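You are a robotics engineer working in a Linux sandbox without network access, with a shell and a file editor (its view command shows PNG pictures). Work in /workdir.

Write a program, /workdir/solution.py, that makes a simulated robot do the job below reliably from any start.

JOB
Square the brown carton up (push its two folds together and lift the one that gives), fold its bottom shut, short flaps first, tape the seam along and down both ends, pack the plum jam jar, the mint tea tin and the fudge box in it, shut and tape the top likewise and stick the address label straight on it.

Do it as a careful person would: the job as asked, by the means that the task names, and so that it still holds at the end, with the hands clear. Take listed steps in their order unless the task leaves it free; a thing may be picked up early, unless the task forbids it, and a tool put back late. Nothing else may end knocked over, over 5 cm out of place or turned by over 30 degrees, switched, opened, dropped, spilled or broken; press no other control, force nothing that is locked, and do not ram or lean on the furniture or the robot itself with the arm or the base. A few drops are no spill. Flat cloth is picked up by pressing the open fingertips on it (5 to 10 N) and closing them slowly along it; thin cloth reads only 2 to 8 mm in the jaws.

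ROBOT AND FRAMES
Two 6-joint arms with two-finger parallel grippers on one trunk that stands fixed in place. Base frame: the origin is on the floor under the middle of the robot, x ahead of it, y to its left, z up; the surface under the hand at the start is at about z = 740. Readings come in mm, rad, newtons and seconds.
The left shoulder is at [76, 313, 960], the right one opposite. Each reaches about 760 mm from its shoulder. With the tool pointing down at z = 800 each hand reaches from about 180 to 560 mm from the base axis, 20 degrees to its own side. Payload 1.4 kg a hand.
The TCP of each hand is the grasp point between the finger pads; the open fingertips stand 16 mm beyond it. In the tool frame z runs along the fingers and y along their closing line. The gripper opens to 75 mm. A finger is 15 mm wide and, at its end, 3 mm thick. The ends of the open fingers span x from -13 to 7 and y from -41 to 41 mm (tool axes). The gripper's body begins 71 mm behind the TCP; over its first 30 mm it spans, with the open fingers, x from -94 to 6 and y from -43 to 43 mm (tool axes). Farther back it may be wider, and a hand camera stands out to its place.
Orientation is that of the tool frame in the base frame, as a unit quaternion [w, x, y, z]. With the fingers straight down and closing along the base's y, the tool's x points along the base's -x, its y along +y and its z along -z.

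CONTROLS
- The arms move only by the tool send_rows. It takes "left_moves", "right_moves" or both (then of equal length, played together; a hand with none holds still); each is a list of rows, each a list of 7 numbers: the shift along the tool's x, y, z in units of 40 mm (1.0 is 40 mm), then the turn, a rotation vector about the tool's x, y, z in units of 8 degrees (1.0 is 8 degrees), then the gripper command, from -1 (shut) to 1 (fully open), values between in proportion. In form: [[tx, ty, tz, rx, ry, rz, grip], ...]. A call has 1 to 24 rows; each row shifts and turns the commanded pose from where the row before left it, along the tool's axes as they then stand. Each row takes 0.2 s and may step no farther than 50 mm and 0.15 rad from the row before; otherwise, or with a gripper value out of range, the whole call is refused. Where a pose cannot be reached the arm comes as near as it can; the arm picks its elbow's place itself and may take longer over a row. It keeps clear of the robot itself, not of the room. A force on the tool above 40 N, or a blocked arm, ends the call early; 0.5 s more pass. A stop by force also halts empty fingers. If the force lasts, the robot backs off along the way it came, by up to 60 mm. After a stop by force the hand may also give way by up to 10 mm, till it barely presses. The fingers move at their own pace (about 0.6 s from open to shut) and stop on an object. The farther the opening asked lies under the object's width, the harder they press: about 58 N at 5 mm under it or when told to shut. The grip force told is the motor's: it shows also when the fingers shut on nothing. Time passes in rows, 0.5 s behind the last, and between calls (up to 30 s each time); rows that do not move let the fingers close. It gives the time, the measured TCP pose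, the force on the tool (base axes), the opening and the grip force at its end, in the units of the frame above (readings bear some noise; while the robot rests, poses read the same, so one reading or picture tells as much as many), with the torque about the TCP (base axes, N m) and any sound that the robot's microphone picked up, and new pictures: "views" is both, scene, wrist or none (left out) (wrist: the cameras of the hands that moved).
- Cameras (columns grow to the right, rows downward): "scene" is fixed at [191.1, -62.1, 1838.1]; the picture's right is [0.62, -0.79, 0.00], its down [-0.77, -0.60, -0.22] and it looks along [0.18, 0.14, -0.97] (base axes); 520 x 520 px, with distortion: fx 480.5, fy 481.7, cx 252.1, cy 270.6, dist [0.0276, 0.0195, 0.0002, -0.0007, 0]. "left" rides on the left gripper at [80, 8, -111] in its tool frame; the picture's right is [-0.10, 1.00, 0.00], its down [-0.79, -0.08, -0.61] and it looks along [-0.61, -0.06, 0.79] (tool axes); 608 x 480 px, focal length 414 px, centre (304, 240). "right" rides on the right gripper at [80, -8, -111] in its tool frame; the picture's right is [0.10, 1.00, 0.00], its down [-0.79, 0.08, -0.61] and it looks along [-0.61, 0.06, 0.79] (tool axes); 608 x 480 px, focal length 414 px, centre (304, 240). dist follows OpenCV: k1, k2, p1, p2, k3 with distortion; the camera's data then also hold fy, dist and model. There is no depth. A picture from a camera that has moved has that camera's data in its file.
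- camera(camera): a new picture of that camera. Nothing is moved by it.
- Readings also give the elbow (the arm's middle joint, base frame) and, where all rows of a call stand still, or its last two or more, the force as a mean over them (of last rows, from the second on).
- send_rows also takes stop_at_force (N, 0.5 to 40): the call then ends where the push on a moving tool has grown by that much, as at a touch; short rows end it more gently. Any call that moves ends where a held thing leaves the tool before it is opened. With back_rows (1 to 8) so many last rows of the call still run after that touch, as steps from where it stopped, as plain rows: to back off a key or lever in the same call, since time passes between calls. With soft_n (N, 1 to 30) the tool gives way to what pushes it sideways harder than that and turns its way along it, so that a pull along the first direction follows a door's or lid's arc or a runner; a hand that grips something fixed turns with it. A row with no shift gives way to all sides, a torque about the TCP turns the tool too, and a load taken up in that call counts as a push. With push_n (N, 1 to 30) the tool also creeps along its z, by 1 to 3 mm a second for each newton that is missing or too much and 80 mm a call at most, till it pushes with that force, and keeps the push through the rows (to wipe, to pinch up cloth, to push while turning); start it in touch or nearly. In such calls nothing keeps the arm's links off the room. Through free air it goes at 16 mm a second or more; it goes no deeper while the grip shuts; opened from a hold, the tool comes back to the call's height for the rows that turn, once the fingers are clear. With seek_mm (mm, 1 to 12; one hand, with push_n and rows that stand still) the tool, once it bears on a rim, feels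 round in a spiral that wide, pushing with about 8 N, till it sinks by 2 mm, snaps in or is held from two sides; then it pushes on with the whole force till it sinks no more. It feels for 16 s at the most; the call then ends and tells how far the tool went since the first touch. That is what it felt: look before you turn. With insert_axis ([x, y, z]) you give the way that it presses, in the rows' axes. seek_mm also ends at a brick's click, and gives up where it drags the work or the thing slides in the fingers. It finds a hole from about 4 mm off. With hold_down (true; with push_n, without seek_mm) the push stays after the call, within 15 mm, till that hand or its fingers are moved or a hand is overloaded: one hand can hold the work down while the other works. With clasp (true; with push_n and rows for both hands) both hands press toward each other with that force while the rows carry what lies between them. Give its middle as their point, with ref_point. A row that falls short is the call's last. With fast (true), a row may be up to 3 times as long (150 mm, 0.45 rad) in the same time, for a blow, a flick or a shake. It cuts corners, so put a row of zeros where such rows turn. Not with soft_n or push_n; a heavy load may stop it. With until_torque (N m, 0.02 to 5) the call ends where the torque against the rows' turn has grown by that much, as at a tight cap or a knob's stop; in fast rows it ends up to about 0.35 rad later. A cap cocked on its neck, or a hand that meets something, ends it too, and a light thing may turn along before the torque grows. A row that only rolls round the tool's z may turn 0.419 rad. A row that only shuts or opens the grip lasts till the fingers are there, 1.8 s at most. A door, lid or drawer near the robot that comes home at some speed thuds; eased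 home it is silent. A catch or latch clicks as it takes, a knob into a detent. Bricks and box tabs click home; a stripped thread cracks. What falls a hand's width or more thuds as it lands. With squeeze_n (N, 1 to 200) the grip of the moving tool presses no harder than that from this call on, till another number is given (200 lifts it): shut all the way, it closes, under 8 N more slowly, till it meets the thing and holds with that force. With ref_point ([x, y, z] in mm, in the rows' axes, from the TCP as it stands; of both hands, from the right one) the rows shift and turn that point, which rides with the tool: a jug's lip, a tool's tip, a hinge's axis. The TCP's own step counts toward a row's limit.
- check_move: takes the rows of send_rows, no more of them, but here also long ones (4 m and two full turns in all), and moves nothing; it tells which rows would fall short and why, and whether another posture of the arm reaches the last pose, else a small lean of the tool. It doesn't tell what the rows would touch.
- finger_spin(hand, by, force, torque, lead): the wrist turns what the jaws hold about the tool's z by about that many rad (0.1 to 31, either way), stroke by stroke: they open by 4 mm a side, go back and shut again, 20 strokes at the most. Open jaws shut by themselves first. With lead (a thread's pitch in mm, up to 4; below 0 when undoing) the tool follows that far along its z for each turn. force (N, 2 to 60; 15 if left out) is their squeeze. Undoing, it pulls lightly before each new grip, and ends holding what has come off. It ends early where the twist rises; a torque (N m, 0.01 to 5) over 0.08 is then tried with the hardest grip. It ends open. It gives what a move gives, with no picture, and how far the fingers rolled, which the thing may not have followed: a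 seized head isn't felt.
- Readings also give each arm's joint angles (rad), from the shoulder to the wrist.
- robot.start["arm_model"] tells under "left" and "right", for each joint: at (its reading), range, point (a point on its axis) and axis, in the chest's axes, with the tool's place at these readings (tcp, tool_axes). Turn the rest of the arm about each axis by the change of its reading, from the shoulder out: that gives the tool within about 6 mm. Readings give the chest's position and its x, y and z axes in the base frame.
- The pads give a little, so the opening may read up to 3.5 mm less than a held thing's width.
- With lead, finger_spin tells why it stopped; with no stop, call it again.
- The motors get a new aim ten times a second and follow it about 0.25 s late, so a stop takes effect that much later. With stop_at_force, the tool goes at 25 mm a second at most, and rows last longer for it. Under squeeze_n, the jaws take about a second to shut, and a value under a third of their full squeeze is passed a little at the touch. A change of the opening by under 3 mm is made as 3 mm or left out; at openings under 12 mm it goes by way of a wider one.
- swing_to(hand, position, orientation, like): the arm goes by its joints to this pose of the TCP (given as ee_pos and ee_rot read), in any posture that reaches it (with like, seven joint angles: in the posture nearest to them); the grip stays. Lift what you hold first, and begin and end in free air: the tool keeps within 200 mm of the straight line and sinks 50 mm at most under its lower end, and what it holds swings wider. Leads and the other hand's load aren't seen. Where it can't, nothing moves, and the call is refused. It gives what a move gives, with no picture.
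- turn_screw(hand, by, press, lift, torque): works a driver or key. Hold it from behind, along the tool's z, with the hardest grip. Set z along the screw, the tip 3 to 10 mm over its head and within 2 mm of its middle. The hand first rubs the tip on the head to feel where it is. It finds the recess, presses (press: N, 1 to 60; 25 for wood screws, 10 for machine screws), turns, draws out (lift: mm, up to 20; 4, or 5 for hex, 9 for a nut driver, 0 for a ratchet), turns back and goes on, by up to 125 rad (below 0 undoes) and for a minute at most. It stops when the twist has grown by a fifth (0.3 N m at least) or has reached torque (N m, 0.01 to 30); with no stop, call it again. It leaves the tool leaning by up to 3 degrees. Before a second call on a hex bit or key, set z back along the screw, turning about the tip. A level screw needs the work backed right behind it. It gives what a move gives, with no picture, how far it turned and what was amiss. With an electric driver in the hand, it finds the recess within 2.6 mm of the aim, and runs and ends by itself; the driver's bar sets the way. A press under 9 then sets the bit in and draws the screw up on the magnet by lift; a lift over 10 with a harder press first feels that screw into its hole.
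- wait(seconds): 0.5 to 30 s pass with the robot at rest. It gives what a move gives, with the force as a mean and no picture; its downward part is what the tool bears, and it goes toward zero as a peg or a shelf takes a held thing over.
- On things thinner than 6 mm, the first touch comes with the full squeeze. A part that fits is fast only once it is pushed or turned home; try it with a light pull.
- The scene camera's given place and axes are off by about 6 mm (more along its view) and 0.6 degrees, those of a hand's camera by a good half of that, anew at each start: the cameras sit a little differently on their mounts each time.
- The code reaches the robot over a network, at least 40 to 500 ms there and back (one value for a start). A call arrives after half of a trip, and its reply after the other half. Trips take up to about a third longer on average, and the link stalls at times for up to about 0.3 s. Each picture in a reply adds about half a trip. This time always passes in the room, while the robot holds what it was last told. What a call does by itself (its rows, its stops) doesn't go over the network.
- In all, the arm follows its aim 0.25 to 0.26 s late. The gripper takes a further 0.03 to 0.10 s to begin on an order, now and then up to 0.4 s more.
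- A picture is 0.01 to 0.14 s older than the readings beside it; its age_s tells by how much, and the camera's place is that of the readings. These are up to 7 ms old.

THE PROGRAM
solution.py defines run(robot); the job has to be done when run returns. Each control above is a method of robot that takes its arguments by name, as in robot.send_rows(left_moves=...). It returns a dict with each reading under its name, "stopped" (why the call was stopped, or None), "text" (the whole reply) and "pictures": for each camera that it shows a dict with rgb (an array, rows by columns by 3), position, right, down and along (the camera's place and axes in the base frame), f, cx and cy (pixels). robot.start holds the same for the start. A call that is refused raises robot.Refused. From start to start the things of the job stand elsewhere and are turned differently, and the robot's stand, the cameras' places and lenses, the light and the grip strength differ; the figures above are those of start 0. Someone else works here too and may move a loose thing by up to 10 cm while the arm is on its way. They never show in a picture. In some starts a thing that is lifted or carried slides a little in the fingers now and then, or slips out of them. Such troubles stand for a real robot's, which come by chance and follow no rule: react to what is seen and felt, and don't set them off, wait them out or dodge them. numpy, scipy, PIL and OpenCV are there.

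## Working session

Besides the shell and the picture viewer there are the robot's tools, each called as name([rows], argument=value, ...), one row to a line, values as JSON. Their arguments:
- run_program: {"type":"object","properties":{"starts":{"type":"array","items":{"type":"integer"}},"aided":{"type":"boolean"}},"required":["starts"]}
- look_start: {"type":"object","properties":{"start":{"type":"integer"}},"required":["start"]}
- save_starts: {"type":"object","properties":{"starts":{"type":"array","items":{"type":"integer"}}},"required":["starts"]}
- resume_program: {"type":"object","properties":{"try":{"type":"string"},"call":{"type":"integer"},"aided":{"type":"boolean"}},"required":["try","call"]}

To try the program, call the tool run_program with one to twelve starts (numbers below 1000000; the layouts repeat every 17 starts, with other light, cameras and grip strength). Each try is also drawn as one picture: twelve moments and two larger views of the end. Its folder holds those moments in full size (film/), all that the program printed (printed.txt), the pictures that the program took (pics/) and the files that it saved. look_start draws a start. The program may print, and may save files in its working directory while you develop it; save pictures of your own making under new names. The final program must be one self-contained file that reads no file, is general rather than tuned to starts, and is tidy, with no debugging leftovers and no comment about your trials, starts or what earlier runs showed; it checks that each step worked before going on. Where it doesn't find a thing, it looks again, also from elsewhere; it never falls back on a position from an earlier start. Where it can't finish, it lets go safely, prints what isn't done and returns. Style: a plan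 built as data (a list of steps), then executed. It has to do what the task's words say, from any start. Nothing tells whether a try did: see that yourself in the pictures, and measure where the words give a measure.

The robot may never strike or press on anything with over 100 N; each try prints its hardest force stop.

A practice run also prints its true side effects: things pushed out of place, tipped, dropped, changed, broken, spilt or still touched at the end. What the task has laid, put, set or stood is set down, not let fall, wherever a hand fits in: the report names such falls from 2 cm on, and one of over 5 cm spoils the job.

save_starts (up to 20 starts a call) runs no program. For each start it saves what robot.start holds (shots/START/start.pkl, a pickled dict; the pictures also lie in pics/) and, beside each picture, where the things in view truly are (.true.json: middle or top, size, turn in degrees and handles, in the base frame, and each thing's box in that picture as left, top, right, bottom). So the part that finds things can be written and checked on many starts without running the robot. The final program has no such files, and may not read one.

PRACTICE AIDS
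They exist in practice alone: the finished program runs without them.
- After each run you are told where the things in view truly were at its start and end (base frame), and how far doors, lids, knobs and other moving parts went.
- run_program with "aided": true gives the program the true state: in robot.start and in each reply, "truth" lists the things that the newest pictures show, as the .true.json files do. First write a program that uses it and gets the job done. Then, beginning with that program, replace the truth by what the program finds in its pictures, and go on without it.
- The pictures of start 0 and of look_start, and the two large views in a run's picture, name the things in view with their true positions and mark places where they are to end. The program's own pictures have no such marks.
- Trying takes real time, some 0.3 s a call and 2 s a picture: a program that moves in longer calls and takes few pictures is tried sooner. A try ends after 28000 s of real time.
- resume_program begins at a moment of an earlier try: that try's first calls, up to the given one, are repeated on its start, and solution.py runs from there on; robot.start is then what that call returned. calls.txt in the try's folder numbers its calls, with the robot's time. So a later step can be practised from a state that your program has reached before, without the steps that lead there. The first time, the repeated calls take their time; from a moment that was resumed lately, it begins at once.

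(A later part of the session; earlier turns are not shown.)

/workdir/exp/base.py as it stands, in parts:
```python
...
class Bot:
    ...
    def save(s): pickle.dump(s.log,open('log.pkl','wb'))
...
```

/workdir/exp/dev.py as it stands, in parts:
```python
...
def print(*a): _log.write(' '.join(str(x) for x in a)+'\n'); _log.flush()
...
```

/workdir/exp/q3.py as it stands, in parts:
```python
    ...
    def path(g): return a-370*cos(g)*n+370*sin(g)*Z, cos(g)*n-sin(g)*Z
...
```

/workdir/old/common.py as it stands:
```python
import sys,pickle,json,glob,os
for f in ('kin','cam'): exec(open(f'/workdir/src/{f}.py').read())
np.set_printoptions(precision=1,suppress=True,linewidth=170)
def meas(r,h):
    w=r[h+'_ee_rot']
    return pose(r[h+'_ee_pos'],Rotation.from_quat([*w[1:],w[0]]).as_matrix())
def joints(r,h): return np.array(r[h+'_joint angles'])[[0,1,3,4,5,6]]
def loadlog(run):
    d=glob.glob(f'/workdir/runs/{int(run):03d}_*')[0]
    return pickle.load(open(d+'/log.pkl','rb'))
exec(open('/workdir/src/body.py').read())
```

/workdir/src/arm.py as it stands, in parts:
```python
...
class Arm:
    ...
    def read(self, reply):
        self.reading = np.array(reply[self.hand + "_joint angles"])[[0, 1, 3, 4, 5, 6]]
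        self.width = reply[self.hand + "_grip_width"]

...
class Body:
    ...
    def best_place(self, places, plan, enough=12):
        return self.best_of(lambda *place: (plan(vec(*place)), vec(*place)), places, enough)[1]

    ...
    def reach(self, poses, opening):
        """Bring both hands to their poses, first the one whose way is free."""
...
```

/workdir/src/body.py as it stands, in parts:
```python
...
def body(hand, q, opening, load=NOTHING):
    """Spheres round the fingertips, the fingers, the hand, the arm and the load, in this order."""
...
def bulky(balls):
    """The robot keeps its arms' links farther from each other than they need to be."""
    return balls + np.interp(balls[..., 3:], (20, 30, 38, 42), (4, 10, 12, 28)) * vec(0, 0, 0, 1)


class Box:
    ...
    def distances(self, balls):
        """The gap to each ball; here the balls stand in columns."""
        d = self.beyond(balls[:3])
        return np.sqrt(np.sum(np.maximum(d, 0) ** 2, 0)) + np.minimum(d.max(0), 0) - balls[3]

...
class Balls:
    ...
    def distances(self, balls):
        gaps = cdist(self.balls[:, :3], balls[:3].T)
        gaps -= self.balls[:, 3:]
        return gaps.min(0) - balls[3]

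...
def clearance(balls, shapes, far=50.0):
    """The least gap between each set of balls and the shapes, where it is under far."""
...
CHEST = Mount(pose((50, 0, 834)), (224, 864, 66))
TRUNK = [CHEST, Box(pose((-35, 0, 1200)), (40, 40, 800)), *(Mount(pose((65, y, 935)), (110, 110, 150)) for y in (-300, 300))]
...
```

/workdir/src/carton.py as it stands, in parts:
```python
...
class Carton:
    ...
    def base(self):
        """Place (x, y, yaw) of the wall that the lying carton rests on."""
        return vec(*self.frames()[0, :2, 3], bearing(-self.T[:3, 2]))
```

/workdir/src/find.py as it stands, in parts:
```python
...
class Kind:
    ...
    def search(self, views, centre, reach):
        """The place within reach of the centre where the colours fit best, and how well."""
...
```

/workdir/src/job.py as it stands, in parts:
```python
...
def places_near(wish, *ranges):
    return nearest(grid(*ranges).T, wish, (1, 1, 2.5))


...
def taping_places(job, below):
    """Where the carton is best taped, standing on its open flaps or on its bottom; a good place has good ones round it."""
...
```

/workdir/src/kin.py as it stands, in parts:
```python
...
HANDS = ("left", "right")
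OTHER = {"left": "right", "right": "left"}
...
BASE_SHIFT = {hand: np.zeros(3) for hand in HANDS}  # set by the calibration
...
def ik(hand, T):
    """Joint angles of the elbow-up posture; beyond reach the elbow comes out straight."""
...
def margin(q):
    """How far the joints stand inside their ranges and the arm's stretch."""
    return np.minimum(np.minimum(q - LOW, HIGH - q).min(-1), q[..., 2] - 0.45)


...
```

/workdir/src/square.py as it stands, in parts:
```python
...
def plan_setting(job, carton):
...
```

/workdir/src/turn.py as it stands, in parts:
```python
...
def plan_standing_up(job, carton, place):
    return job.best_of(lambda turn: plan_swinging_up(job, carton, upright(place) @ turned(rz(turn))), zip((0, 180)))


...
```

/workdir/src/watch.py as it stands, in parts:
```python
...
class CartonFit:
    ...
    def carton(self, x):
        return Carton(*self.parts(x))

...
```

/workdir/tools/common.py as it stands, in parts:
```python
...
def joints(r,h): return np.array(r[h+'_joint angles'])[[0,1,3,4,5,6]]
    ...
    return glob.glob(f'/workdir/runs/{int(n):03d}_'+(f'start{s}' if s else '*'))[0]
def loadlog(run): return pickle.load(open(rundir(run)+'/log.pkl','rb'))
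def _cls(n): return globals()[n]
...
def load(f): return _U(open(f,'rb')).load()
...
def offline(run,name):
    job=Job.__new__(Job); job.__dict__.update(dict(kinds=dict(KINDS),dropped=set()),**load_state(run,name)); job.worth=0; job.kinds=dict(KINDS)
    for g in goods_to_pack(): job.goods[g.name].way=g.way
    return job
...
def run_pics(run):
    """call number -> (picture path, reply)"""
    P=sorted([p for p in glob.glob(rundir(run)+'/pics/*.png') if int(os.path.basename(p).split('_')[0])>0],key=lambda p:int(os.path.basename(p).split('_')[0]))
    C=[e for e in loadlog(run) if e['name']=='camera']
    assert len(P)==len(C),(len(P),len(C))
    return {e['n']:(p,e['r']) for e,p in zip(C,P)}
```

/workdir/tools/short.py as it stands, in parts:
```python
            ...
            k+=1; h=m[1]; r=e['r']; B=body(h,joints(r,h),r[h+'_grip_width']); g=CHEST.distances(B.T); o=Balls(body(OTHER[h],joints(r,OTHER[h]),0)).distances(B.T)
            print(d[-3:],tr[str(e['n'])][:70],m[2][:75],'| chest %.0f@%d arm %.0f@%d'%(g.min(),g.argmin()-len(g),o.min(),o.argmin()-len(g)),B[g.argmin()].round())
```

```bash
cd /workdir && cat src/kin.py src/body.py
```

```text
import collections
import contextlib
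import itertools
import re

import cv2
import numpy as np
from scipy.ndimage import uniform_filter
from scipy.spatial.distance import cdist
from scipy.spatial.transform import Rotation

# ---------------------------------------------------------------- geometry (mm, degrees)

X, Y, Z = np.eye(3)
HANDS = ("left", "right")
OTHER = {"left": "right", "right": "left"}
FINGERS_DOWN = np.diag([-1.0, 1.0, -1.0])


class Failed(Exception):
    """A step could not be done."""


class Blocked(Failed):
    """No free way was found; nothing has moved."""


def can(plan, *args):
    with contextlib.suppress(Failed):
        plan(*args)
        return True
    return False


def vec(*a):
    return np.array(a, float)


def norm(v):
    return np.linalg.norm(v, axis=-1)


def unit(v):
    v = np.asarray(v, float)
    return v / norm(v)[..., None]


def sin(deg):
    return np.sin(np.radians(deg))


def cos(deg):
    return np.cos(np.radians(deg))


def bearing(v):
    return np.degrees(np.arctan2(v[1], v[0]))


def wrap(deg, period=360.0):
    return (deg + period / 2) % period - period / 2


def about(k, rad):
    """Rotation matrices about the k-th axis."""
    c, s = np.cos(rad), np.sin(rad)
    i, j = (k + 1) % 3, (k + 2) % 3
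    R = np.zeros(np.shape(rad) + (3, 3))
    R[..., k, k] = 1
    R[..., i, i] = R[..., j, j] = c
    R[..., i, j], R[..., j, i] = -s, s
    return R


def rx(deg):
    return about(0, np.radians(deg))


def ry(deg):
    return about(1, np.radians(deg))


def rz(deg):
    return about(2, np.radians(deg))


def rotvec(R):
    return np.degrees(Rotation.from_matrix(R).as_rotvec())


def from_rotvec(deg):
    return Rotation.from_rotvec(np.radians(deg)).as_matrix()


def pose(p=(0, 0, 0), R=np.eye(3)):
    p = np.asarray(p, float)
    T = np.zeros(np.broadcast_shapes(p.shape[:-1], R.shape[:-2]) + (4, 4))
    T[..., :3, :3], T[..., :3, 3], T[..., 3, 3] = R, p, 1
    return T


def flat(x, y, yaw=0.0, z=0.0):
    return pose(np.stack(np.broadcast_arrays(x, y, z), -1), rz(yaw))


def inv(T):
    return np.linalg.inv(T)


def apply(T, p):
    return np.asarray(p, float) @ T[:3, :3].T + T[:3, 3]


def shifted(T, d):
    return pose(T[..., :3, 3] + d, T[..., :3, :3])


def blend(A, B, s):
    return pose(A[:3, 3] * (1 - s) + B[:3, 3] * s,
                A[:3, :3] @ from_rotvec(s * rotvec(A[:3, :3].T @ B[:3, :3])))


def gap(A, B):
    """Distance and angle between two poses."""
    return norm(A[:3, 3] - B[:3, 3]), norm(rotvec(A[:3, :3].T @ B[:3, :3]))


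def turned(R):
    return pose((0, 0, 0), R)


def axes_zx(z, x):
    z = unit(z)
    x = unit(x - z * np.sum(x * z, -1, keepdims=True))
    return np.stack([x, np.cross(z, x), z], -1)


def down(yaw=0.0, lean=0.0, roll=0.0):
    """Fingers down; lean swings the tips towards yaw, roll turns the hand about its fingers."""
    return rz(yaw) @ ry(-np.asarray(lean)) @ rz(roll) @ FINGERS_DOWN


def grid(*values):
    """All combinations of the values, one array for each."""
    if min(map(len, values)) == 0:
        raise Failed("no way to do it is left")
    return np.array(list(itertools.product(*values)), float).T


def nearest(options, wish, scale=1.0):
    return options[np.argsort(norm((options - wish) * scale), kind="stable")]


# ---------------------------------------------------------------- arm model (joints in rad)

SIDE = {"left": -1.0, "right": 1.0}
LOW = vec(-2.583, -1.536, 0.035, -1.536, 0.035, -2.059)
HIGH = vec(3.019, 2.059, 3.054, 1.536, 3.107, 2.059)
STIFFNESS = vec(80, 80, 80, 10, 10, 10)
UPPER, FORE, FORE_UP, WRIST, REACH, CRANK = 264.0, 245.0, 60.0, 74.0, 166.3, 44.0
TOOL_AT_ZERO = np.column_stack([-Z, Y, X])
BASE_SHIFT = {hand: np.zeros(3) for hand in HANDS}  # set by the calibration


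def arm_base(hand):
    return vec(60.0, -300.0 * SIDE[hand], 960.0) + BASE_SHIFT[hand]


def chain(hand, q):
    """Tool pose, a point on each joint's axis, and each axis."""
    s, q = SIDE[hand], np.moveaxis(q, -1, 0)
    R1 = about(2, s * q[0])
    shoulder = arm_base(hand) + R1 @ (20.0 * X)
    elbow = shoulder + R1 @ about(1, q[1]) @ (UPPER * Z)
    pitch = q[1] + q[2] - np.pi / 2
    wrist = elbow + R1 @ about(1, pitch) @ vec(FORE, 0, FORE_UP)
    R4 = R1 @ about(1, pitch + q[3])
    centre = wrist + R4 @ (WRIST * X)
    R = R4 @ about(2, -s * (q[4] - np.pi / 2)) @ about(0, s * q[5]) @ TOOL_AT_ZERO
    across = R1[..., 1]
    points = np.stack([0 * centre + arm_base(hand), shoulder, elbow, wrist, centre, centre], -2)
    axes = np.stack([s * R1[..., 2], across, across, across, -s * R4[..., 2], s * R[..., 2]], -2)
    return pose(centre + R @ vec(CRANK, 0, REACH), R), points, axes


def fk(hand, q):
    return chain(hand, q)[0]


def ik(hand, T):
    """Joint angles of the elbow-up posture; beyond reach the elbow comes out straight."""
    s, R = SIDE[hand], T[..., :3, :3]
    w = T[..., :3, 3] - R @ vec(CRANK, 0, REACH) - arm_base(hand)
    a = np.arctan2(w[..., 1], w[..., 0])
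    M = about(2, -a) @ R @ TOOL_AT_ZERO.T
    pitch = np.arctan2(-M[..., 2, 0], M[..., 0, 0])
    pitch = pitch + 2 * np.pi * (pitch < -np.pi / 2)
    r = norm(w[..., :2]) - 20.0 - WRIST * np.cos(pitch)
    h = w[..., 2] + WRIST * np.sin(pitch)
    d, fore = np.hypot(r, h), np.hypot(FORE, FORE_UP)
    q2 = np.arctan2(r, h) - np.arccos(np.clip((UPPER**2 + d * d - fore**2) / (2 * UPPER * d), -1, 1))
    q3 = np.arccos(np.clip((d * d - UPPER**2 - fore**2) / (2 * UPPER * fore), -1, 1)) + np.arctan2(FORE_UP, FORE)
    return np.stack([s * a, q2, q3, pitch - q2 - q3 + np.pi / 2,
                     np.pi / 2 - s * np.arcsin(np.clip(M[..., 1, 0], -1, 1)),
                     s * np.arctan2(-M[..., 1, 2], M[..., 1, 1])], -1)


def margin(q):
    """How far the joints stand inside their ranges and the arm's stretch."""
    return np.minimum(np.minimum(q - LOW, HIGH - q).min(-1), q[..., 2] - 0.45)


def torques(hand, q, force, point):
    _, p, a = chain(hand, q)
    lever = (np.asarray(point)[..., None, :] - p) / 1000.0
    return np.sum(a * np.cross(lever, np.asarray(force)[..., None, :]), -1)


def give(hand, T, direction):
    """By how many mm the fingertips yield to a newton."""
    return 1000 * np.sum(torques(hand, ik(hand, T), direction, T[..., :3, 3]) ** 2 / STIFFNESS, -1)


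def loaded(hand, T, force, point=(-3.0, 0.0, 16.0)):
    """The aim with which the soft arm stands at T while it exerts force at a point of the tool."""
    q = ik(hand, T)
    return fk(hand, q + torques(hand, q, force, T[..., :3, :3] @ point + T[..., :3, 3]) / STIFFNESS)

# ---------------------------------------------------------------- shapes and clearance

TABLE = 740.0
OPEN = 75.0
TIP = vec(-3.0, 0.0, 16.0)
TOE = vec(5.0, 0.0, 15.0)  # the corner of the fingers' ends on the camera's side
FINGERTIP = np.array([  # x, y beyond the pad, z, radius
    [-10, 1.5, 13, 3], [4, 1.5, 13, 3], [-15, 3, 4, 4], [-6, 3, 4, 4], [3, 3, 4, 4]], float)
FINGER = np.array([
    [-22, 5, -7, 6], [-11, 5, -7, 6], [1, 5, -7, 6], [-33, 8, -21, 8], [-17, 8, -21, 8], [-1, 8, -21, 8],
    [-50, 10, -37, 10], [-27, 10, -37, 10], [-3, 10, -37, 10], [-86, 12, -54, 13], [-60, 12, -54, 13],
    [-33, 12, -54, 13], [-6, 12, -54, 13], [3, 20, -54, 5], [3, 15, -38, 4]], float)
PALM = np.array([[x, y, -72, 15] for x in (-83, -46, -9) for y in (-31, 0, 31)]
                + [[x, y, -62, 6] for x in (-90, 2) for y in (-39, 39)] + [[-84, 0, -94, 16], [-44, 0, -105, 31], [-44, 0, -135, 31], [-44, 0, -168, 31]]
                + [[x, 0, -118, 7] for x in (0, 20, 40, 60)] + [[85, 0, -116, 18]], float)
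N_TIP, N_FINGER = 2 * len(FINGERTIP), 2 * (len(FINGERTIP) + len(FINGER))
LINK_RADII = vec(38, 36, 30, 36, 36, 32, 32, 34, 38, 42, 48, 40, 40, 50, 50)
NOTHING = np.zeros((0, 4))


YAW, LEAN, TWIST = grid(range(-180, 180, 15), range(0, 91, 10), range(-180, 180, 20))
YAW, LEAN, TWIST = (a[(LEAN > 0) | (YAW == 0)] for a in (YAW, LEAN, TWIST))
ATTITUDES = down(YAW, LEAN, TWIST - YAW)


def tip_at(p, R):
    """The tool pose that puts the middle of the fingers' ends at p."""
    return pose(np.asarray(p, float) - R @ TIP, R)


def overhang(normal, R):
    """How far the corners of the shut fingers' ends stand out against a surface's normal."""
    return np.sum(np.abs(np.sum(R * normal[..., None], -2)) * vec(9, 3, 0), -1, keepdims=True)


def touch_at(p, normal, R):
    """The tool pose in which the shut fingers' ends just touch a surface at p."""
    return tip_at(p + normal * overhang(normal, R), R)


def toes(p, towards, slant, lean, side):
    """Poses with the toe at p, the fingers' flat slanting towards a direction, and the fingers leaning across it."""
    R = axes_zx(towards * sin(slant)[:, None] - Z * cos(slant)[:, None], side[:, None] * np.cross(Z, towards)) @ ry(-lean)
    return pose(p - R @ TOE, R)


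def hand_balls(opening):
    jaws = [(part + vec(0, opening / 2, 0, 0)) * vec(1, s, 1, 1) for part in (FINGERTIP, FINGER) for s in (1, -1)]
    return np.vstack(jaws + [PALM])


def placed(T, balls):
    p = balls[:, :3] @ np.swapaxes(T[..., :3, :3], -1, -2) + T[..., None, :3, 3]
    return np.concatenate([p, np.broadcast_to(balls[:, 3:], p.shape[:-1] + (1,))], -1)


def body(hand, q, opening, load=NOTHING):
    """Spheres round the fingertips, the fingers, the hand, the arm and the load, in this order."""
    T, p, a = chain(hand, q)
    p, a = np.moveaxis(p, -2, 0), np.moveaxis(a, -2, 0)
    ahead = -SIDE[hand] * a[4]
    pts = [p[4] + ahead * 50, p[4] + ahead * 72, (p[3] + p[4]) / 2, p[3] + a[3] * 15, p[3] - a[3] * 15]
    pts += [p[3] + (p[2] - p[3]) * s for s in (0.15, 0.32, 0.5, 0.7, 0.85, 1.0)]
    pts += [p[2] + (p[1] - p[2]) * s for s in (0.3, 0.6, 1.0)] + [p[0] - 40 * Z]
    pts = np.stack(pts, -2)
    links = np.concatenate([pts, np.broadcast_to(LINK_RADII[:, None], pts.shape[:-1] + (1,))], -1)
    return np.concatenate([placed(T, hand_balls(opening)), links, placed(T, load)], -2)


def bulky(balls):
    """The robot keeps its arms' links farther from each other than they need to be."""
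    return balls + np.interp(balls[..., 3:], (20, 30, 38, 42), (4, 10, 12, 28)) * vec(0, 0, 0, 1)


class Box:
    def __init__(self, T, size):
        self.T, self.half = T, np.asarray(size, float) / 2

    def bounds(self):
        return self.T[:3, 3] + np.outer((-1, 1), np.abs(self.T[:3, :3]) @ self.half)

    def beyond(self, points):
        return np.abs(self.T[:3, :3].T @ (points - self.T[:3, 3:])) - self.half[:, None]

    def distances(self, balls):
        """The gap to each ball; here the balls stand in columns."""
        d = self.beyond(balls[:3])
        return np.sqrt(np.sum(np.maximum(d, 0) ** 2, 0)) + np.minimum(d.max(0), 0) - balls[3]

    def crossings(self, start, d):
        return np.sort([(-self.half - start) / d, (self.half - start) / d], 0)

    def hides(self, points, eye):
        d = (eye - points) @ self.T[:3, :3] + 1e-9
        near, far = self.crossings(apply(inv(self.T), points), d)
        return np.maximum(near.max(-1), 3 / norm(d)) < np.minimum(far.min(-1), 1)


class Cylinder(Box):
    def beyond(self, points):
        x, y, z = self.T[:3, :3].T @ (points - self.T[:3, 3:])
        return np.array([np.hypot(x, y), np.abs(z)]) - self.half[1:, None]

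    def crossings(self, start, d):
        p, v = start[:, :2], d[:, :2]
        middle = -np.sum(p * v, 1) / np.sum(v * v, 1)
        width = np.sqrt(np.maximum((self.half[0] - 1) ** 2 - norm(p + middle[:, None] * v) ** 2, 0)) / norm(v)
        return np.stack([(middle - width, middle + width), super().crossings(start, d)[..., 2]], -1)


class Balls:
    def __init__(self, balls):
        self.balls = balls

    def bounds(self):
        return np.min(self.balls[:, :3] - self.balls[:, 3:], 0), np.max(self.balls[:, :3] + self.balls[:, 3:], 0)

    def distances(self, balls):
        gaps = cdist(self.balls[:, :3], balls[:3].T)
        gaps -= self.balls[:, 3:]
        return gaps.min(0) - balls[3]

    def hides(self, points, eye):
        d, centres = unit(points - eye), self.balls[:, :3] - eye
        depth = np.clip(d @ centres.T, 0, norm(points - eye)[:, None] - 3)
        return (norm(centres - depth[..., None] * d[:, None]) < self.balls[:, 3]).any(-1)


class Mount(Box):
    """A part that carries the arms; their thick roots do not count against it."""

    def distances(self, balls):
        return super().distances(balls) + 500 * (balls[3] >= 40)


def standing(T, size, foot=TABLE):
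    """A box that stands where T does."""
    return Box(pose((T[0, 3], T[1, 3], foot + size[2] / 2), T[:3, :3]), size)


def clearance(balls, shapes, far=50.0):
    """The least gap between each set of balls and the shapes, where it is under far."""
    columns = np.ascontiguousarray(balls.reshape(-1, 4).T)
    lows, highs = columns[:3] - columns[3] - far, columns[:3] + columns[3] + far
    lowest, highest, gaps = lows.min(1), highs.max(1), np.full(columns.shape[1], far)
    for shape in shapes:
        low, high = shape.bounds()
        if np.all(lowest < high) and np.all(highest > low):
            near = np.flatnonzero(np.all((lows < high[:, None]) & (highs > low[:, None]), 0))
            gaps[near] = np.minimum(gaps[near], shape.distances(columns[:, near]))
    return gaps.reshape(balls.shape[:-1]).min(-1)


LATTICE = grid(np.linspace(-1, 1, 7), (-1, 1), np.linspace(-1, 1, 4)).T
CHEST = Mount(pose((50, 0, 834)), (224, 864, 66))
TRUNK = [CHEST, Box(pose((-35, 0, 1200)), (40, 40, 800)), *(Mount(pose((65, y, 935)), (110, 110, 150)) for y in (-300, 300))]
TABLETOP = Box(pose((500, 0, TABLE - 100)), (3000, 3000, 200))


# ---------------------------------------------------------------- paths

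def between(a, b, step=0.04):
    return np.linspace(a, b, int(np.abs(b - a).max() / step) + 2)


def find_path(start, goal, room, rng):
    """Joint waypoints from start to goal; room tells for postures how much clearance they have to spare."""
    ends = np.minimum(room(np.array([start, goal])), 0) - 1.5

    def free(a, b):
        q = between(a, b)
        allowed = [slack * np.clip(1.5 - np.abs(q - end).max(1) / 0.25, 0, 1) for end, slack in zip((start, goal), ends)]
        return np.all(room(q) >= np.minimum(*allowed))

    trees = [[(start, None)], [(goal, None)]]
    path = [start, goal] if free(start, goal) else None
    for n in range(2500):
        if path:
            break
        grown, far = trees[n % 2], trees[1 - n % 2]
        aim = start + (goal - start) * rng.random() + rng.normal(0, 0.25 + n / 1500, 6) - vec(0, 0.2, 0.1, 0, 0, 0)
        near = min(grown, key=lambda node: norm(node[0] - aim))
        aim = near[0] + (aim - near[0]) * min(1, rng.uniform(0.15, 0.9) / norm(aim - near[0]))
        aim = np.clip(aim, np.maximum(LOW, vec(-9, -9, 0.5, -9, -9, -9)) + 0.12, HIGH - 0.12)
        if not free(near[0], aim):
            continue
        grown.append((aim, near))
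        meet = min(far, key=lambda node: norm(node[0] - aim))
        if free(aim, meet[0]):
            halves = [[], []]
            for half, node in zip(halves, (grown[-1], meet)[::-1 if n % 2 else 1]):
                while node:
                    half.append(node[0])
                    node = node[1]
            path = halves[0][::-1] + halves[1]
    if not path:
        raise Blocked("no free way for the arm")
    short = [path[0]]
    while len(path) > 1:
        path = path[next((k for k in range(len(path) - 1, 1, -1) if free(path[0], path[k])), 1):]
        short.append(path[0])
    return short
```

```bash
cd /workdir && cat > /tmp/a.py <<'E'
exec(open('tools/common.py').read())
np.set_printoptions(precision=2)
L=loadlog('100_201')
print(L[0].keys())
for e in L:
    if e['n'] in (119,121,122,126,208,212,213,216,222,226,227,228,231,233,234,235,236,237,238,239,240,241,242) and 'left_joint angles' in e['r']:
        r=e['r']; print(e['n'],e['name'],joints(r,'left'),r['left_contact_force'],r['left_moment'],r['left_elbow'])
e=[e for e in L if e['n']==212][0]; print(e['r']['text'][:600]); print(len(e['a']['left_moves']) if 'a' in e else '')
E
python3 /tmp/a.py; cat exp/dev.py
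```

```text
dict_keys(['n', 'name', 'r', 'order'])
122 send_rows [ 0.95  0.36  2.64 -0.22  2.19 -0.9 ] [0.2, -1.5, 1.4] [0.01, -0.14, 0.01] [126.0, 208.2, 1207.0]
126 send_rows [ 0.91  0.5   2.62 -0.38  2.19 -0.94] [-3.9, -1.0, 19.7] [-0.05, -0.05, -0.03] [150.0, 183.1, 1191.2]
208 send_rows [ 0.26 -0.28  1.9   1.07  1.32 -0.5 ] [-2.0, 2.0, -2.7] [-0.03, -0.04, -0.07] [7.9, 313.9, 1213.1]
212 send_rows [ 1.25  0.44  1.96  0.57  2.15 -0.81] [-1.1, 4.3, 0.4] [-0.08, 0.03, 0.03] [100.9, 174.0, 1199.1]
213 send_rows [ 1.24  0.46  1.97  0.54  2.15 -0.82] [-0.8, -0.9, 1.5] [-0.02, 0.03, 0.02] [104.9, 169.8, 1195.9]
216 send_rows [ 1.19  0.6   2.    0.33  1.96 -0.88] [-0.1, -0.7, 1.8] [0.04, -0.02, 0.0] [122.8, 142.1, 1177.0]
222 send_rows [ 1.19  0.61  2.    0.27  1.92 -0.85] [-2.8, 6.1, -1.2] [-0.48, -0.11, 0.08] [121.9, 142.0, 1177.1]
226 send_rows [ 1.25  0.44  1.96  0.58  2.15 -0.82] [1.8, -1.2, -2.1] [-0.01, 0.05, -0.02] [102.1, 173.9, 1198.9]
227 send_rows [ 0.52 -0.33  2.09  0.98  1.43 -1.29] [2.3, -2.7, 2.6] [0.04, -0.01, 0.07] [1.8, 332.9, 1209.0]
228 send_rows [-0.69 -0.59  2.1   1.16  0.54 -1.57] [1.3, -0.2, -0.4] [0.02, 0.03, 0.08] [-37.1, 218.9, 1180.0]
231 send_rows [-0.7  -0.59  2.1   1.16  0.54 -1.57] [0.9, -0.2, 0.0] [0.04, 0.01, 0.03] [-37.1, 218.9, 1180.0]
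235 send_rows [ 0.01 -0.41  2.    1.07  1.01 -0.5 ] [-1.7, 0.8, -2.3] [-0.02, -0.02, 0.0] [-25.0, 300.1, 1202.2]
237 send_rows [ 0.01 -0.41  2.    1.07  1.01 -0.5 ] [-1.7, 0.4, -2.5] [-0.01, 0.0, -0.03] [-23.9, 300.2, 1202.0]
239 send_rows [-0.69 -0.59  2.12  1.15  0.54 -1.57] [2.0, -0.8, 0.7] [0.04, 0.03, 0.04] [-38.2, 219.1, 1178.9]
240 send_rows [-0.69 -0.59  2.12  1.15  0.54 -1.57] [1.1, 0.5, 1.5] [0.02, 0.05, 0.02] [-36.9, 219.0, 1179.0]
241 send_rows [-0.69 -0.59  2.12  1.15  0.54 -1.57] [1.5, 0.5, 1.5] [0.01, 0.04, 0.03] [-36.9, 219.0, 1179.0]
242 send_rows [-0.69 -0.59  2.12  1.15  0.54 -1.57] [0.7, -0.3, 0.6] [0.02, 0.05, 0.05] [-36.9, 219.0, 1179.0]
time_s: 644.4
left_ee_pos: [278.9, 9.1, 860.4]
left_ee_rot: [0.141, 0.806, 0.512, 0.261]
left_contact_force: [-1.1, 4.3, 0.4]
left_moment: [-0.08, 0.03, 0.03]
left_grip_width: 0.0
left_grip_force: 43.9
left_joint angles: [1.255, 0.442, 0.0, 1.96, 0.574, 2.154, -0.805]
left_elbow: [100.9, 174.0, 1199.1]
left hand out of reach, approached as far as the arm can: row 15 (row 15: the arm would meet the robot's body; short by 10.0 mm and 0.035 rad)
right_ee_pos: [344.9, -93.6, 1019.6]
right_ee_rot: [0.18, -0.496, 0.843, 0.105]
right_contact_force: [-1.7, -1.4, -0.1]
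right_moment: [0.01, 0.06, 0.03]



# ================================================================ development only
import pickle, json, os, time, traceback
np.set_printoptions(precision=1,suppress=True,linewidth=170)
_log=open('out.txt','w')
def print(*a): _log.write(' '.join(str(x) for x in a)+'\n'); _log.flush()
RESUME=None
_tr=open('trace.txt','w')
class Spy:
    def __init__(s,robot,n): s.robot=robot; s.start=robot.start; s.n=n; s.log=[]; s.Refused=robot.Refused; s.last=robot.start
    def __getattr__(s,name):
        def f(**kw):
            r=getattr(s.robot,name)(**kw); s.n+=1; s.last=r
            s.log.append(dict(n=s.n,name=name,r={k:v for k,v in r.items() if k!='pictures'}))
            if 'left_joint angles' in r and s.job:
                import sys; fr=sys._getframe(1)
                while fr.f_code.co_name in('call','move','grip','grasp','ease','<dictcomp>'): fr=fr.f_back
                o=f'{s.n} {fr.f_code.co_name}:{fr.f_lineno} t{r["time_s"]:.0f}'
                for h,a in s.job.arms.items():
                    a.read(r)
                    if h+'_moves' in kw or kw.get('hand')==h or name=='wait': o+=f' {h[0]} {apply(a.pose,TOE)} F{a.effort(TOE)} w{a.width:.0f}'
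                s.log[-1]['order']={h:(ik(h,a.command),a.heading.copy(),ik(h,a.aim)-a.offset) for h,a in s.job.arms.items()}
                _tr.write(' '.join(o.split())+'\n'); _tr.flush()
            if r.get('stopped'): print('  STOP',s.n,r['stopped'][:150])
            for l in r.get('text','').split('\n')[1:]:
                if ':' not in l[:50] and l.strip() or 'sound' in l or 'heard' in l and not re.fullmatch('heard: (rip,? ?)+',l.strip()): print('  NOTE',s.n,l[:150])
            return r
        return f
class _P(pickle.Pickler):
    def reducer_override(s,o):
        if isinstance(o,type) and globals().get(o.__name__) is o and o.__module__==Spy.__module__: return (_cls,(o.__name__,))
        return NotImplemented
    def persistent_id(s,o): return '_cls' if o is _cls else None
def _cls(n): return globals()[n]
class _U(pickle.Unpickler):
    def persistent_load(s,p): return _cls
def mark(job,name):
    d=dict(job.__dict__); d.pop('robot'); d.pop('left',0); d.pop('kinds',0); d['views']=d['views'] if name=='1' else []; d['_base']=dict(BASE_SHIFT)
    with open(f'state_{name}.pkl','wb') as f: _P(f).dump((job.robot.n,d))
    print('== mark',name,'call',job.robot.n,'t',[e['r']['time_s'] for e in [{'r':{'time_s':0}}]+job.robot.log if 'time_s' in e['r']][-1],'real %.0f'%(time.time()-_t0))
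def _rundir(run):
    import glob
    n,_,s=str(run).partition('_')
    return glob.glob(f'/workdir/runs/{int(n):03d}_'+(f'start{s}' if s else '*'))[0]
def load_state(run,name):
    return _U(open(_rundir(run)+f'/state_{name}.pkl','rb')).load()
def call_time(run,name):
    return float(re.search(r'== mark %s call \d+ t (\S+)'%name,open(_rundir(run)+'/out.txt').read())[1])
_t0=time.time()
def show(job,*hs):
    for h in hs or HANDS:
        a=job.arms[h]; print('  ',job.robot.n,h[0],'tip',a.tip,'e',a.pose[:3,3]-a.aim[:3,3],rotvec(a.pose[:3,:3]@a.aim[:3,:3].T),'F',a.effort(),'w',a.width)
def truth(job,cam='scene'):
    return {t['name']:t for t in job.call('camera',camera=cam).get('truth',[])}
def angles(t):
    o=[]
    for n,e in t.items():
        if n=='brown carton': o.append('C%s y%s t%s'%([int(x) for x in e['centre']],e['yaw'],e['tilt']))
        elif n.startswith('brown carton') and 'now' in e and (abs(e['now'])>3 or 'wall' in n) and n[13:]!='back wall': o.append(''.join(w[0] for w in n.split()[2:])+'=%d'%e['now'])
    print('     A',' '.join(sorted(o)))
def run(robot):
    job=JOB(robot); job.robot=Spy(robot,0); job.robot.job=job
    if RESUME:
        job.robot.n,d=load_state(*min(RESUME,key=lambda r:abs(call_time(*r)-robot.start['time_s']))); job.__dict__.update(d); BASE_SHIFT.update(d['_base'])
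        for n,g in getattr(job,'goods',{}).items(): g.way=[k for k in goods_to_pack() if k.name==n][0].way
    try: main(job)
    except Exception: print(traceback.format_exc()[-900:])
    finally: pickle.dump(job.robot.log,open('log.pkl','wb'))
JOB=Body
def step(f,job,*a):
    try: return f(job,*a)
    except Failed as e:
        if not globals().get('DRY'): raise
        print('# dry',f.__name__,e)
```

```bash
cd /workdir && cat > /tmp/a.py <<'E'
exec(open('tools/common.py').read())
np.set_printoptions(precision=2)
job=offline('100_201','5')
L=loadlog('100_201')
e=[e for e in L if e['n']==212][0]; r=e['r']
ql,qr=joints(r,'left'),joints(r,'right')
bl,br=body('left',ql+job.arms['left'].offset,0),body('right',qr+job.arms['right'].offset,75)
print('trunk',[clearance(bl,[s]) for s in TRUNK],'arm',clearance(bl,[Balls(br)]),clearance(bulky(bl),[Balls(bulky(br))]))
d=cdist(bl[:,:3],br[:,:3])-bl[:,3:]-br[:,3]; i,j=np.unravel_index(d.argmin(),d.shape); print(i,j,bl[i],br[j],len(bl))
print(e['order'])
for e in L:
    if e['n'] in range(116,124): print(e['n'],e['name'],e['r'].get('time_s'))
print(open('runs/100_start201/calls.txt').read().split('\n')[121][:300])
E
python3 /tmp/a.py; ls runs/100_start201/film; sed -n '/^9[6-9] \|^10[0-9] \|^11[0-9] /p' runs/100_start201/trace.txt | cut -c1-170
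```

```text
trunk [np.float64(20.177678174104976), np.float64(50.0), np.float64(50.0), np.float64(50.0)] arm 50.0 50.0
65 23 [ 188.75  -23.44 1057.77   36.  ] [ 282.07  -83.09 1074.32    5.  ] 77
{'left': (array([ 1.16,  0.57,  2.14,  0.49,  2.24, -0.89]), array([-1.  ,  0.79,  1.  , -1.  ,  1.  , -1.  ]), array([ 1.17,  0.57,  2.13,  0.49,  2.23, -0.88])), 'right': (array([ 0.59,  0.12,  1.56,  1.08,  1.39, -0.43]), array([ 1.,  1., -1., -1.,  1.,  1.]), array([ 0.59,  0.1 ,  1.57,  1.09,  1.4 , -0.42]))}
116 camera None
117 camera None
118 send_rows 332.9
119 camera None
120 send_rows 336.6
121 camera None
122 send_rows 350.6
123 send_rows 352.0
122 350.6 s send_rows
00_0s.png
01_26s.png
02_68s.png
03_122s.png
04_178s.png
05_224s.png
06_290s.png
07_351s.png
08_418s.png
09_511s.png
10_621s.png
11_743s.png
97 travel:707 t276 l [434.4 247.1 783. ] F[ 0.1 -0.6 -0.6] w0
98 feel_down:784 t277 l [433. 246. 767.7] F[-0. -0.2 -0.4] w0
99 feel_down:784 t279 l [432.9 245.7 758.9] F[-0.5 -0.1 -0.4] w0
100 feel_down:784 t280 l [430.9 245.6 750.5] F[-0.3 -0. -0.2] w0
101 feel_down:785 t282 l [428.1 245.2 742. ] F[ 0.5 -0.1 -2.6] w0
102 push_folds:1291 t284 l [427.8 246.1 740.4] F[ 0.4 -0.1 -8.6] w0
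103 travel:707 t287 r [ 406.4 -142.5 809.2] F[ 0. 0.5 -0.9] w0
104 bend:1265 t289 r [ 404.5 -141.6 788.8] F[ 0.1 0.2 -0.2] w0
105 bend:1265 t290 r [ 405.1 -141.4 774.7] F[-0.1 0. 0.2] w0
106 bend:1265 t292 r [ 404.1 -142.1 763.1] F[-0.1 0. 0. ] w0
107 bend:1269 t298 l [427.8 243.5 740.8] F[ 0.4 -3.1 -8.1] w0 r [410. -63.3 855.3] F[ 0.7 4.8 -2.7] w0
108 bend:1269 t304 l [428. 244.6 741.1] F[ 0.4 -2.6 -9.1] w0 r [408.2 32.2 866.7] F[ 1.1 6.1 -2.3] w0
109 bend:1271 t308 l [427.2 244.3 740.5] F[ 0.4 -2.5 -8.9] w0 r [408.7 32.6 867.3] F[ 1.1 6.1 -2.4] w0
110 bend:1273 t313 r [406.1 -67.6 854.2] F[ 0.2 -0.2 1. ] w0
111 bend:1273 t316 r [ 404.8 -100.3 885.9] F[ 0.4 -0.2 0.1] w0
112 bend:1274 t320 l [435.2 279.6 800.2] F[0.6 0.3 0.7] w0
113 travel:707 t324 l [ 315. 347.2 1080.8] F[ 1.5 -0. -1. ] w0
114 travel:707 t328 r [ 297. -350.1 1087.5] F[-1.6 -0.1 1.7] w0
118 travel:707 t333 l [ 305.7 214.7 1003.6] F[-0.7 0.2 1.3] w75
```

```bash
cd /workdir && cat > /tmp/a.py <<'E'
exec(open('tools/common.py').read())
from PIL import Image
P=run_pics('100_201')
ims=[Image.open(P[n][0]).convert('RGB').resize((520,520) if 'scene' in P[n][0] else (658,520)) for n in (115,121)]+[Image.open('runs/100_start201/film/07_351s.png').convert('RGB').resize((520,520))]
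print([P[n][0] for n in (115,116,117,119,121)])
W=sum(i.width for i in ims); o=Image.new('RGB',(W,520)); x=0
for i in ims: o.paste(i,(x,0)); x+=i.width
o.save('/tmp/o.png')
job=offline('100_201','5'); print(job.carton.base(),job.carton.shear)
left,right,sh=plan_setting(job,job.carton); print(left[:,:3,3],left[0,:3,:3]*10)
print(ik('left',left[0]))
E
python3 /tmp/a.py
```

```text
['/workdir/runs/100_start201/pics/139_scene.png', '/workdir/runs/100_start201/pics/140_left.png', '/workdir/runs/100_start201/pics/141_right.png', '/workdir/runs/100_start201/pics/143_left.png', '/workdir/runs/100_start201/pics/145_right.png']
[442.8 123.8  -2.5] 49.24680145015395
[[297.3  96.7 809.1]
 [309.6 103.7 792.3]
 [321.8 110.8 775.4]
 [321.8 110.8 763.4]] [[ 3.2  7.6  5.6]
 [ 7.6 -5.6  3.2]
 [ 5.6  3.2 -7.7]]
[ 1.2  0.6  2.1  0.5  2.3 -0.9]
```

View /tmp/o.png

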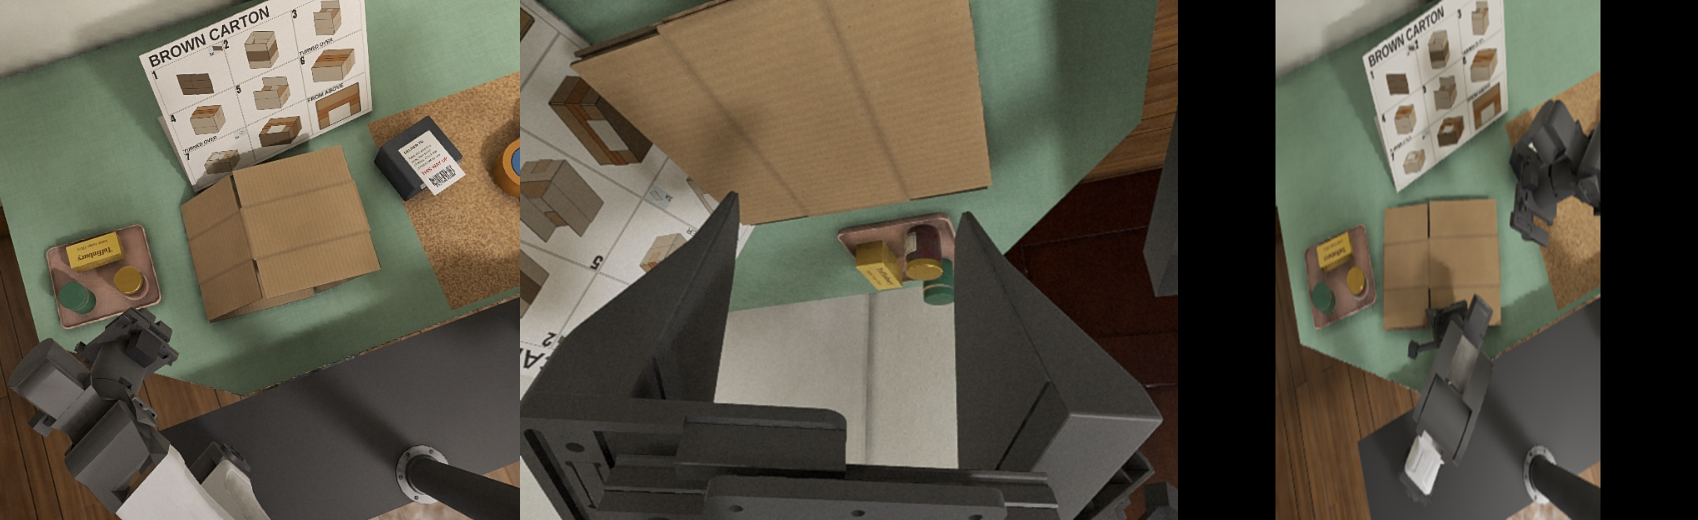

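```bash
cd /workdir && cat > /tmp/a.py <<'E'
exec(open('tools/common.py').read())
np.set_printoptions(precision=2)
import collections
# all 'meet the robot body' notes in recent runs: clearance in reading space
for d in sorted(glob.glob('runs/09[4-9]_*')+glob.glob('runs/100_*')):
    if not os.path.exists(d+'/log.pkl'): continue
    try: L=pickle.load(open(d+'/log.pkl','rb'))
    except Exception as e: continue
    for e in L:
        t=e['r'].get('text','')
        m=re.search(r'(left|right) hand out of reach.*',t)
        if m:
            h=m[1]; r=e['r']; BASE_SHIFT.update({k:np.zeros(3) for k in HANDS})
            b=body(h,joints(r,h),r[h+'_grip_width']); o=body(OTHER[h],joints(r,OTHER[h]),r[OTHER[h]+'_grip_width'])
            g=CHEST.distances(b.T)
            print(d[5:],e['n'],h[0],re.sub(r'.*\(row','(',m[0])[:75],'chest %.0f@%d'%(g.min(),g.argmin()),'arm %.0f'%clearance(b,[Balls(o)],200),'m %.2f'%margin(joints(r,h)))
E
python3 /tmp/a.py | tail -40
```

```text
096_start120 115 l ( 9: the arm would meet the robot's body; short by 5.0 mm and 0.017 rad) chest 16@40 arm 97 m 0.58
096_start120 121 l ( 6: the arm would meet the robot's body; short by 6.0 mm and 0.0 rad) chest 2@55 arm 188 m 0.51
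096_start120 122 l ( 1: the arm would meet the robot's body; short by 13.0 mm and 0.017 rad) chest 2@40 arm 187 m 0.51
097_start137 191 l ( 15: the arm would meet the robot's body; short by 9.0 mm and 0.035 rad) chest 18@56 arm 185 m 0.31
097_start140 355 r ( 1: the arm can't take that pose from this posture; short by 0.0 mm and 0. chest 36@35 arm 200 m 0.34
097_start151 124 l ( 14: the arm would meet the robot's body; short by 7.0 mm and 0.035 rad) chest 17@56 arm 151 m 0.35
097_start151 125 l ( 1: the arm would meet the robot's body; short by 11.0 mm and 0.017 rad) chest 17@56 arm 151 m 0.35
098_start154 439 l ( 1: the arm can't take that pose from this posture; short by 0.0 mm and 0. chest 165@66 arm 200 m 0.88
098_start154 477 l ( 1: the arm can't take that pose from this posture; short by 0.0 mm and 0. chest 172@66 arm 200 m 0.97
098_start162 79 r ( 7: the arm would meet the robot's body; short by 3.0 mm and 0.017 rad) chest 14@61 arm 171 m 0.27
098_start162 98 r ( 7: the arm would meet the robot's body; short by 3.0 mm and 0.017 rad) chest 13@61 arm 170 m 0.27
098_start168 465 l ( 1: the arm can't take that pose from this posture; short by 0.0 mm and 0. chest 165@66 arm 200 m 0.89
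099_start171 492 l ( 1: the arm can't take that pose from this posture; short by 0.0 mm and 0. chest 155@66 arm 200 m 0.88
099_start182 333 r ( 1: the arm can't take that pose from this posture; short by 0.0 mm and 0. chest 158@34 arm 200 m 0.30
099_start182 789 r ( 1: the arm can't take that pose from this posture; short by 0.0 mm and 0. chest 153@34 arm 200 m 0.31
099_start184 123 l ( 16: the arm would meet the robot's body; short by 7.0 mm and 0.017 rad) chest 18@49 arm 92 m 0.67
099_start184 128 l ( 9: the arm would meet the robot's body; short by 8.0 mm and 0.035 rad) chest 6@40 arm 92 m 0.66
100_start191 354 r ( 1: the arm can't take that pose from this posture; short by 0.0 mm and 0. chest 73@23 arm 200 m 0.80
100_start199 343 r ( 1: the arm can't take that pose from this posture; short by 0.0 mm and 0. chest 140@34 arm 200 m 0.37
100_start201 212 l ( 15: the arm would meet the robot's body; short by 10.0 mm and 0.035 rad) chest 14@40 arm 74 m 0.95
```

```bash
cd /workdir && sed -n '/^-- 6/,$p' runs/100_start197/out.txt | cut -c1-150 | head -8; grep -A14 'stand_up' runs/100_start197/trace.txt | cut -c1-150 | head -24; cat > /tmp/a.py <<'E'
exec(open('tools/common.py').read())
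job=offline('100_197','6'); 
places = [*taping_places(job, False)[:6], *places_near((430, 40, -10), range(390, 481, 30), range(10, 101, 30), (-20, 0, 20))]
p=job.best_place(places, lambda place: plan_standing_up(job, job.carton, place), 3); print(p)
h,path=plan_standing_up(job,job.carton,p); print(h,path[-2:,:3,3],path[-1,:3,:3]*10)
E
python3 /tmp/a.py; grep -n "def pinches" -A8 src/*.py
```

```text
-- 6 stand the carton bottom up
trouble as I look at the work: the carton does not stand as it should
trouble as I look at the work: the carton does not stand as it should
GAVE UP I cannot see how the work stands
LEFT OFF stand the carton bottom up I cannot see how the work stands
152 stand_up:1493 t422 r [334.6 82.3 894.9] F[ 0.6 0.3 -0.5] w40
153 stand_up:1493 t424 r [352.8 86.5 889.7] F[-0.2 -0. -0.2] w40
154 stand_up:1493 t425 r [366.9 90.2 889.9] F[-0.2 -0.1 0.6] w40
155 can:30 t426 r [367.9 90.9 896.8] F[-0.1 0.2 -2.2] w3
156 stand_up:1495 t432 r [ 412.1 -5.1 1010.7] F[0.4 0.7 0.5] w3
157 stand_up:1495 t434 r [414.5 -28.3 961.9] F[ 0.7 0.4 -1. ] w3
158 release:658 t435 r [414.6 -28.1 961.9] F[ 0.7 0.3 -1. ] w3
159 release:659 t436 r [414.5 -27.6 961. ] F[ 0.4 0.2 -0.2] w30
160 release:660 t438 r [369. -18.3 993.7] F[-0.5 0. 1. ] w30
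161 swing:676 t439 r [369.1 -18.1 993.8] F[-0.6 0. 1. ] w30
162 travel:707 t443 r [ 307.8 -350.1 1073.3] F[ 2.5 0.2 -0.5] w2
166 travel:707 t448 l [ 234.9 119.4 1033.4] F[ 0.2 -0.6 -0.9] w75
168 travel:707 t450 r [ 225.6 -215.8 1032.3] F[-0.7 -1.2 1. ] w75
170 travel:707 t460 l [ 290.1 350.2 1075.8] F[-2.1 0.1 2.1] w0
171 travel:707 t462 r [ 315.2 -351.6 1081.9] F[ 1. 0.4 -1.1] w0
175 travel:707 t466 l [ 227.4 123.4 1030.7] F[ 0.7 -1.2 -1.4] w75
177 travel:707 t469 r [ 217.9 -221.3 1030.1] F[ 0.1 -0.4 0.4] w75
179 travel:707 t477 l [ 291.1 349.1 1077.6] F[-2.6 0.2 2.8] w0
180 travel:707 t479 r [ 314.1 -352.4 1080.9] F[ 2.7 0.3 -3.1] w0
[440.  45. -14.]
right [[ 406.7  -24.1  971. ]
 [ 362.1  -13.  1009.6]] [[-6.2  2.4  7.4]
 [ 1.6  9.7 -1.9]
 [-7.7  0.  -6.4]]
src/flaps.py:21:def pinches(along, slant, side, depth=22):
src/flaps.py-22-    """Grasps of a flap, in its frame."""
src/flaps.py-23-    return pose(np.c_[along, 0 * along - BOARD / 2, 0 * along + FLAP - depth], ry(slant) @ rz(side) @ FINGERS_DOWN)
src/flaps.py-24-
src/flaps.py-25-
src/flaps.py-26-def finger_edges(opening):
src/flaps.py-27-    """Both ends of each edge of the fingers' front parts, one finger after the other."""
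src/flaps.py-28-    end = np.array([(6.5, 0, 15.5), (6.5, 3, 15.5), (-5.5, 3, 15.5), (-5.5, 0, 15.5)]) + opening / 2 * Y
src/flaps.py-29-    root = np.array([(6.5, 0, -40), (6.5, 20, -40), (-57, 20, -40), (-57, 0, -40)]) + opening / 2 * Y
```

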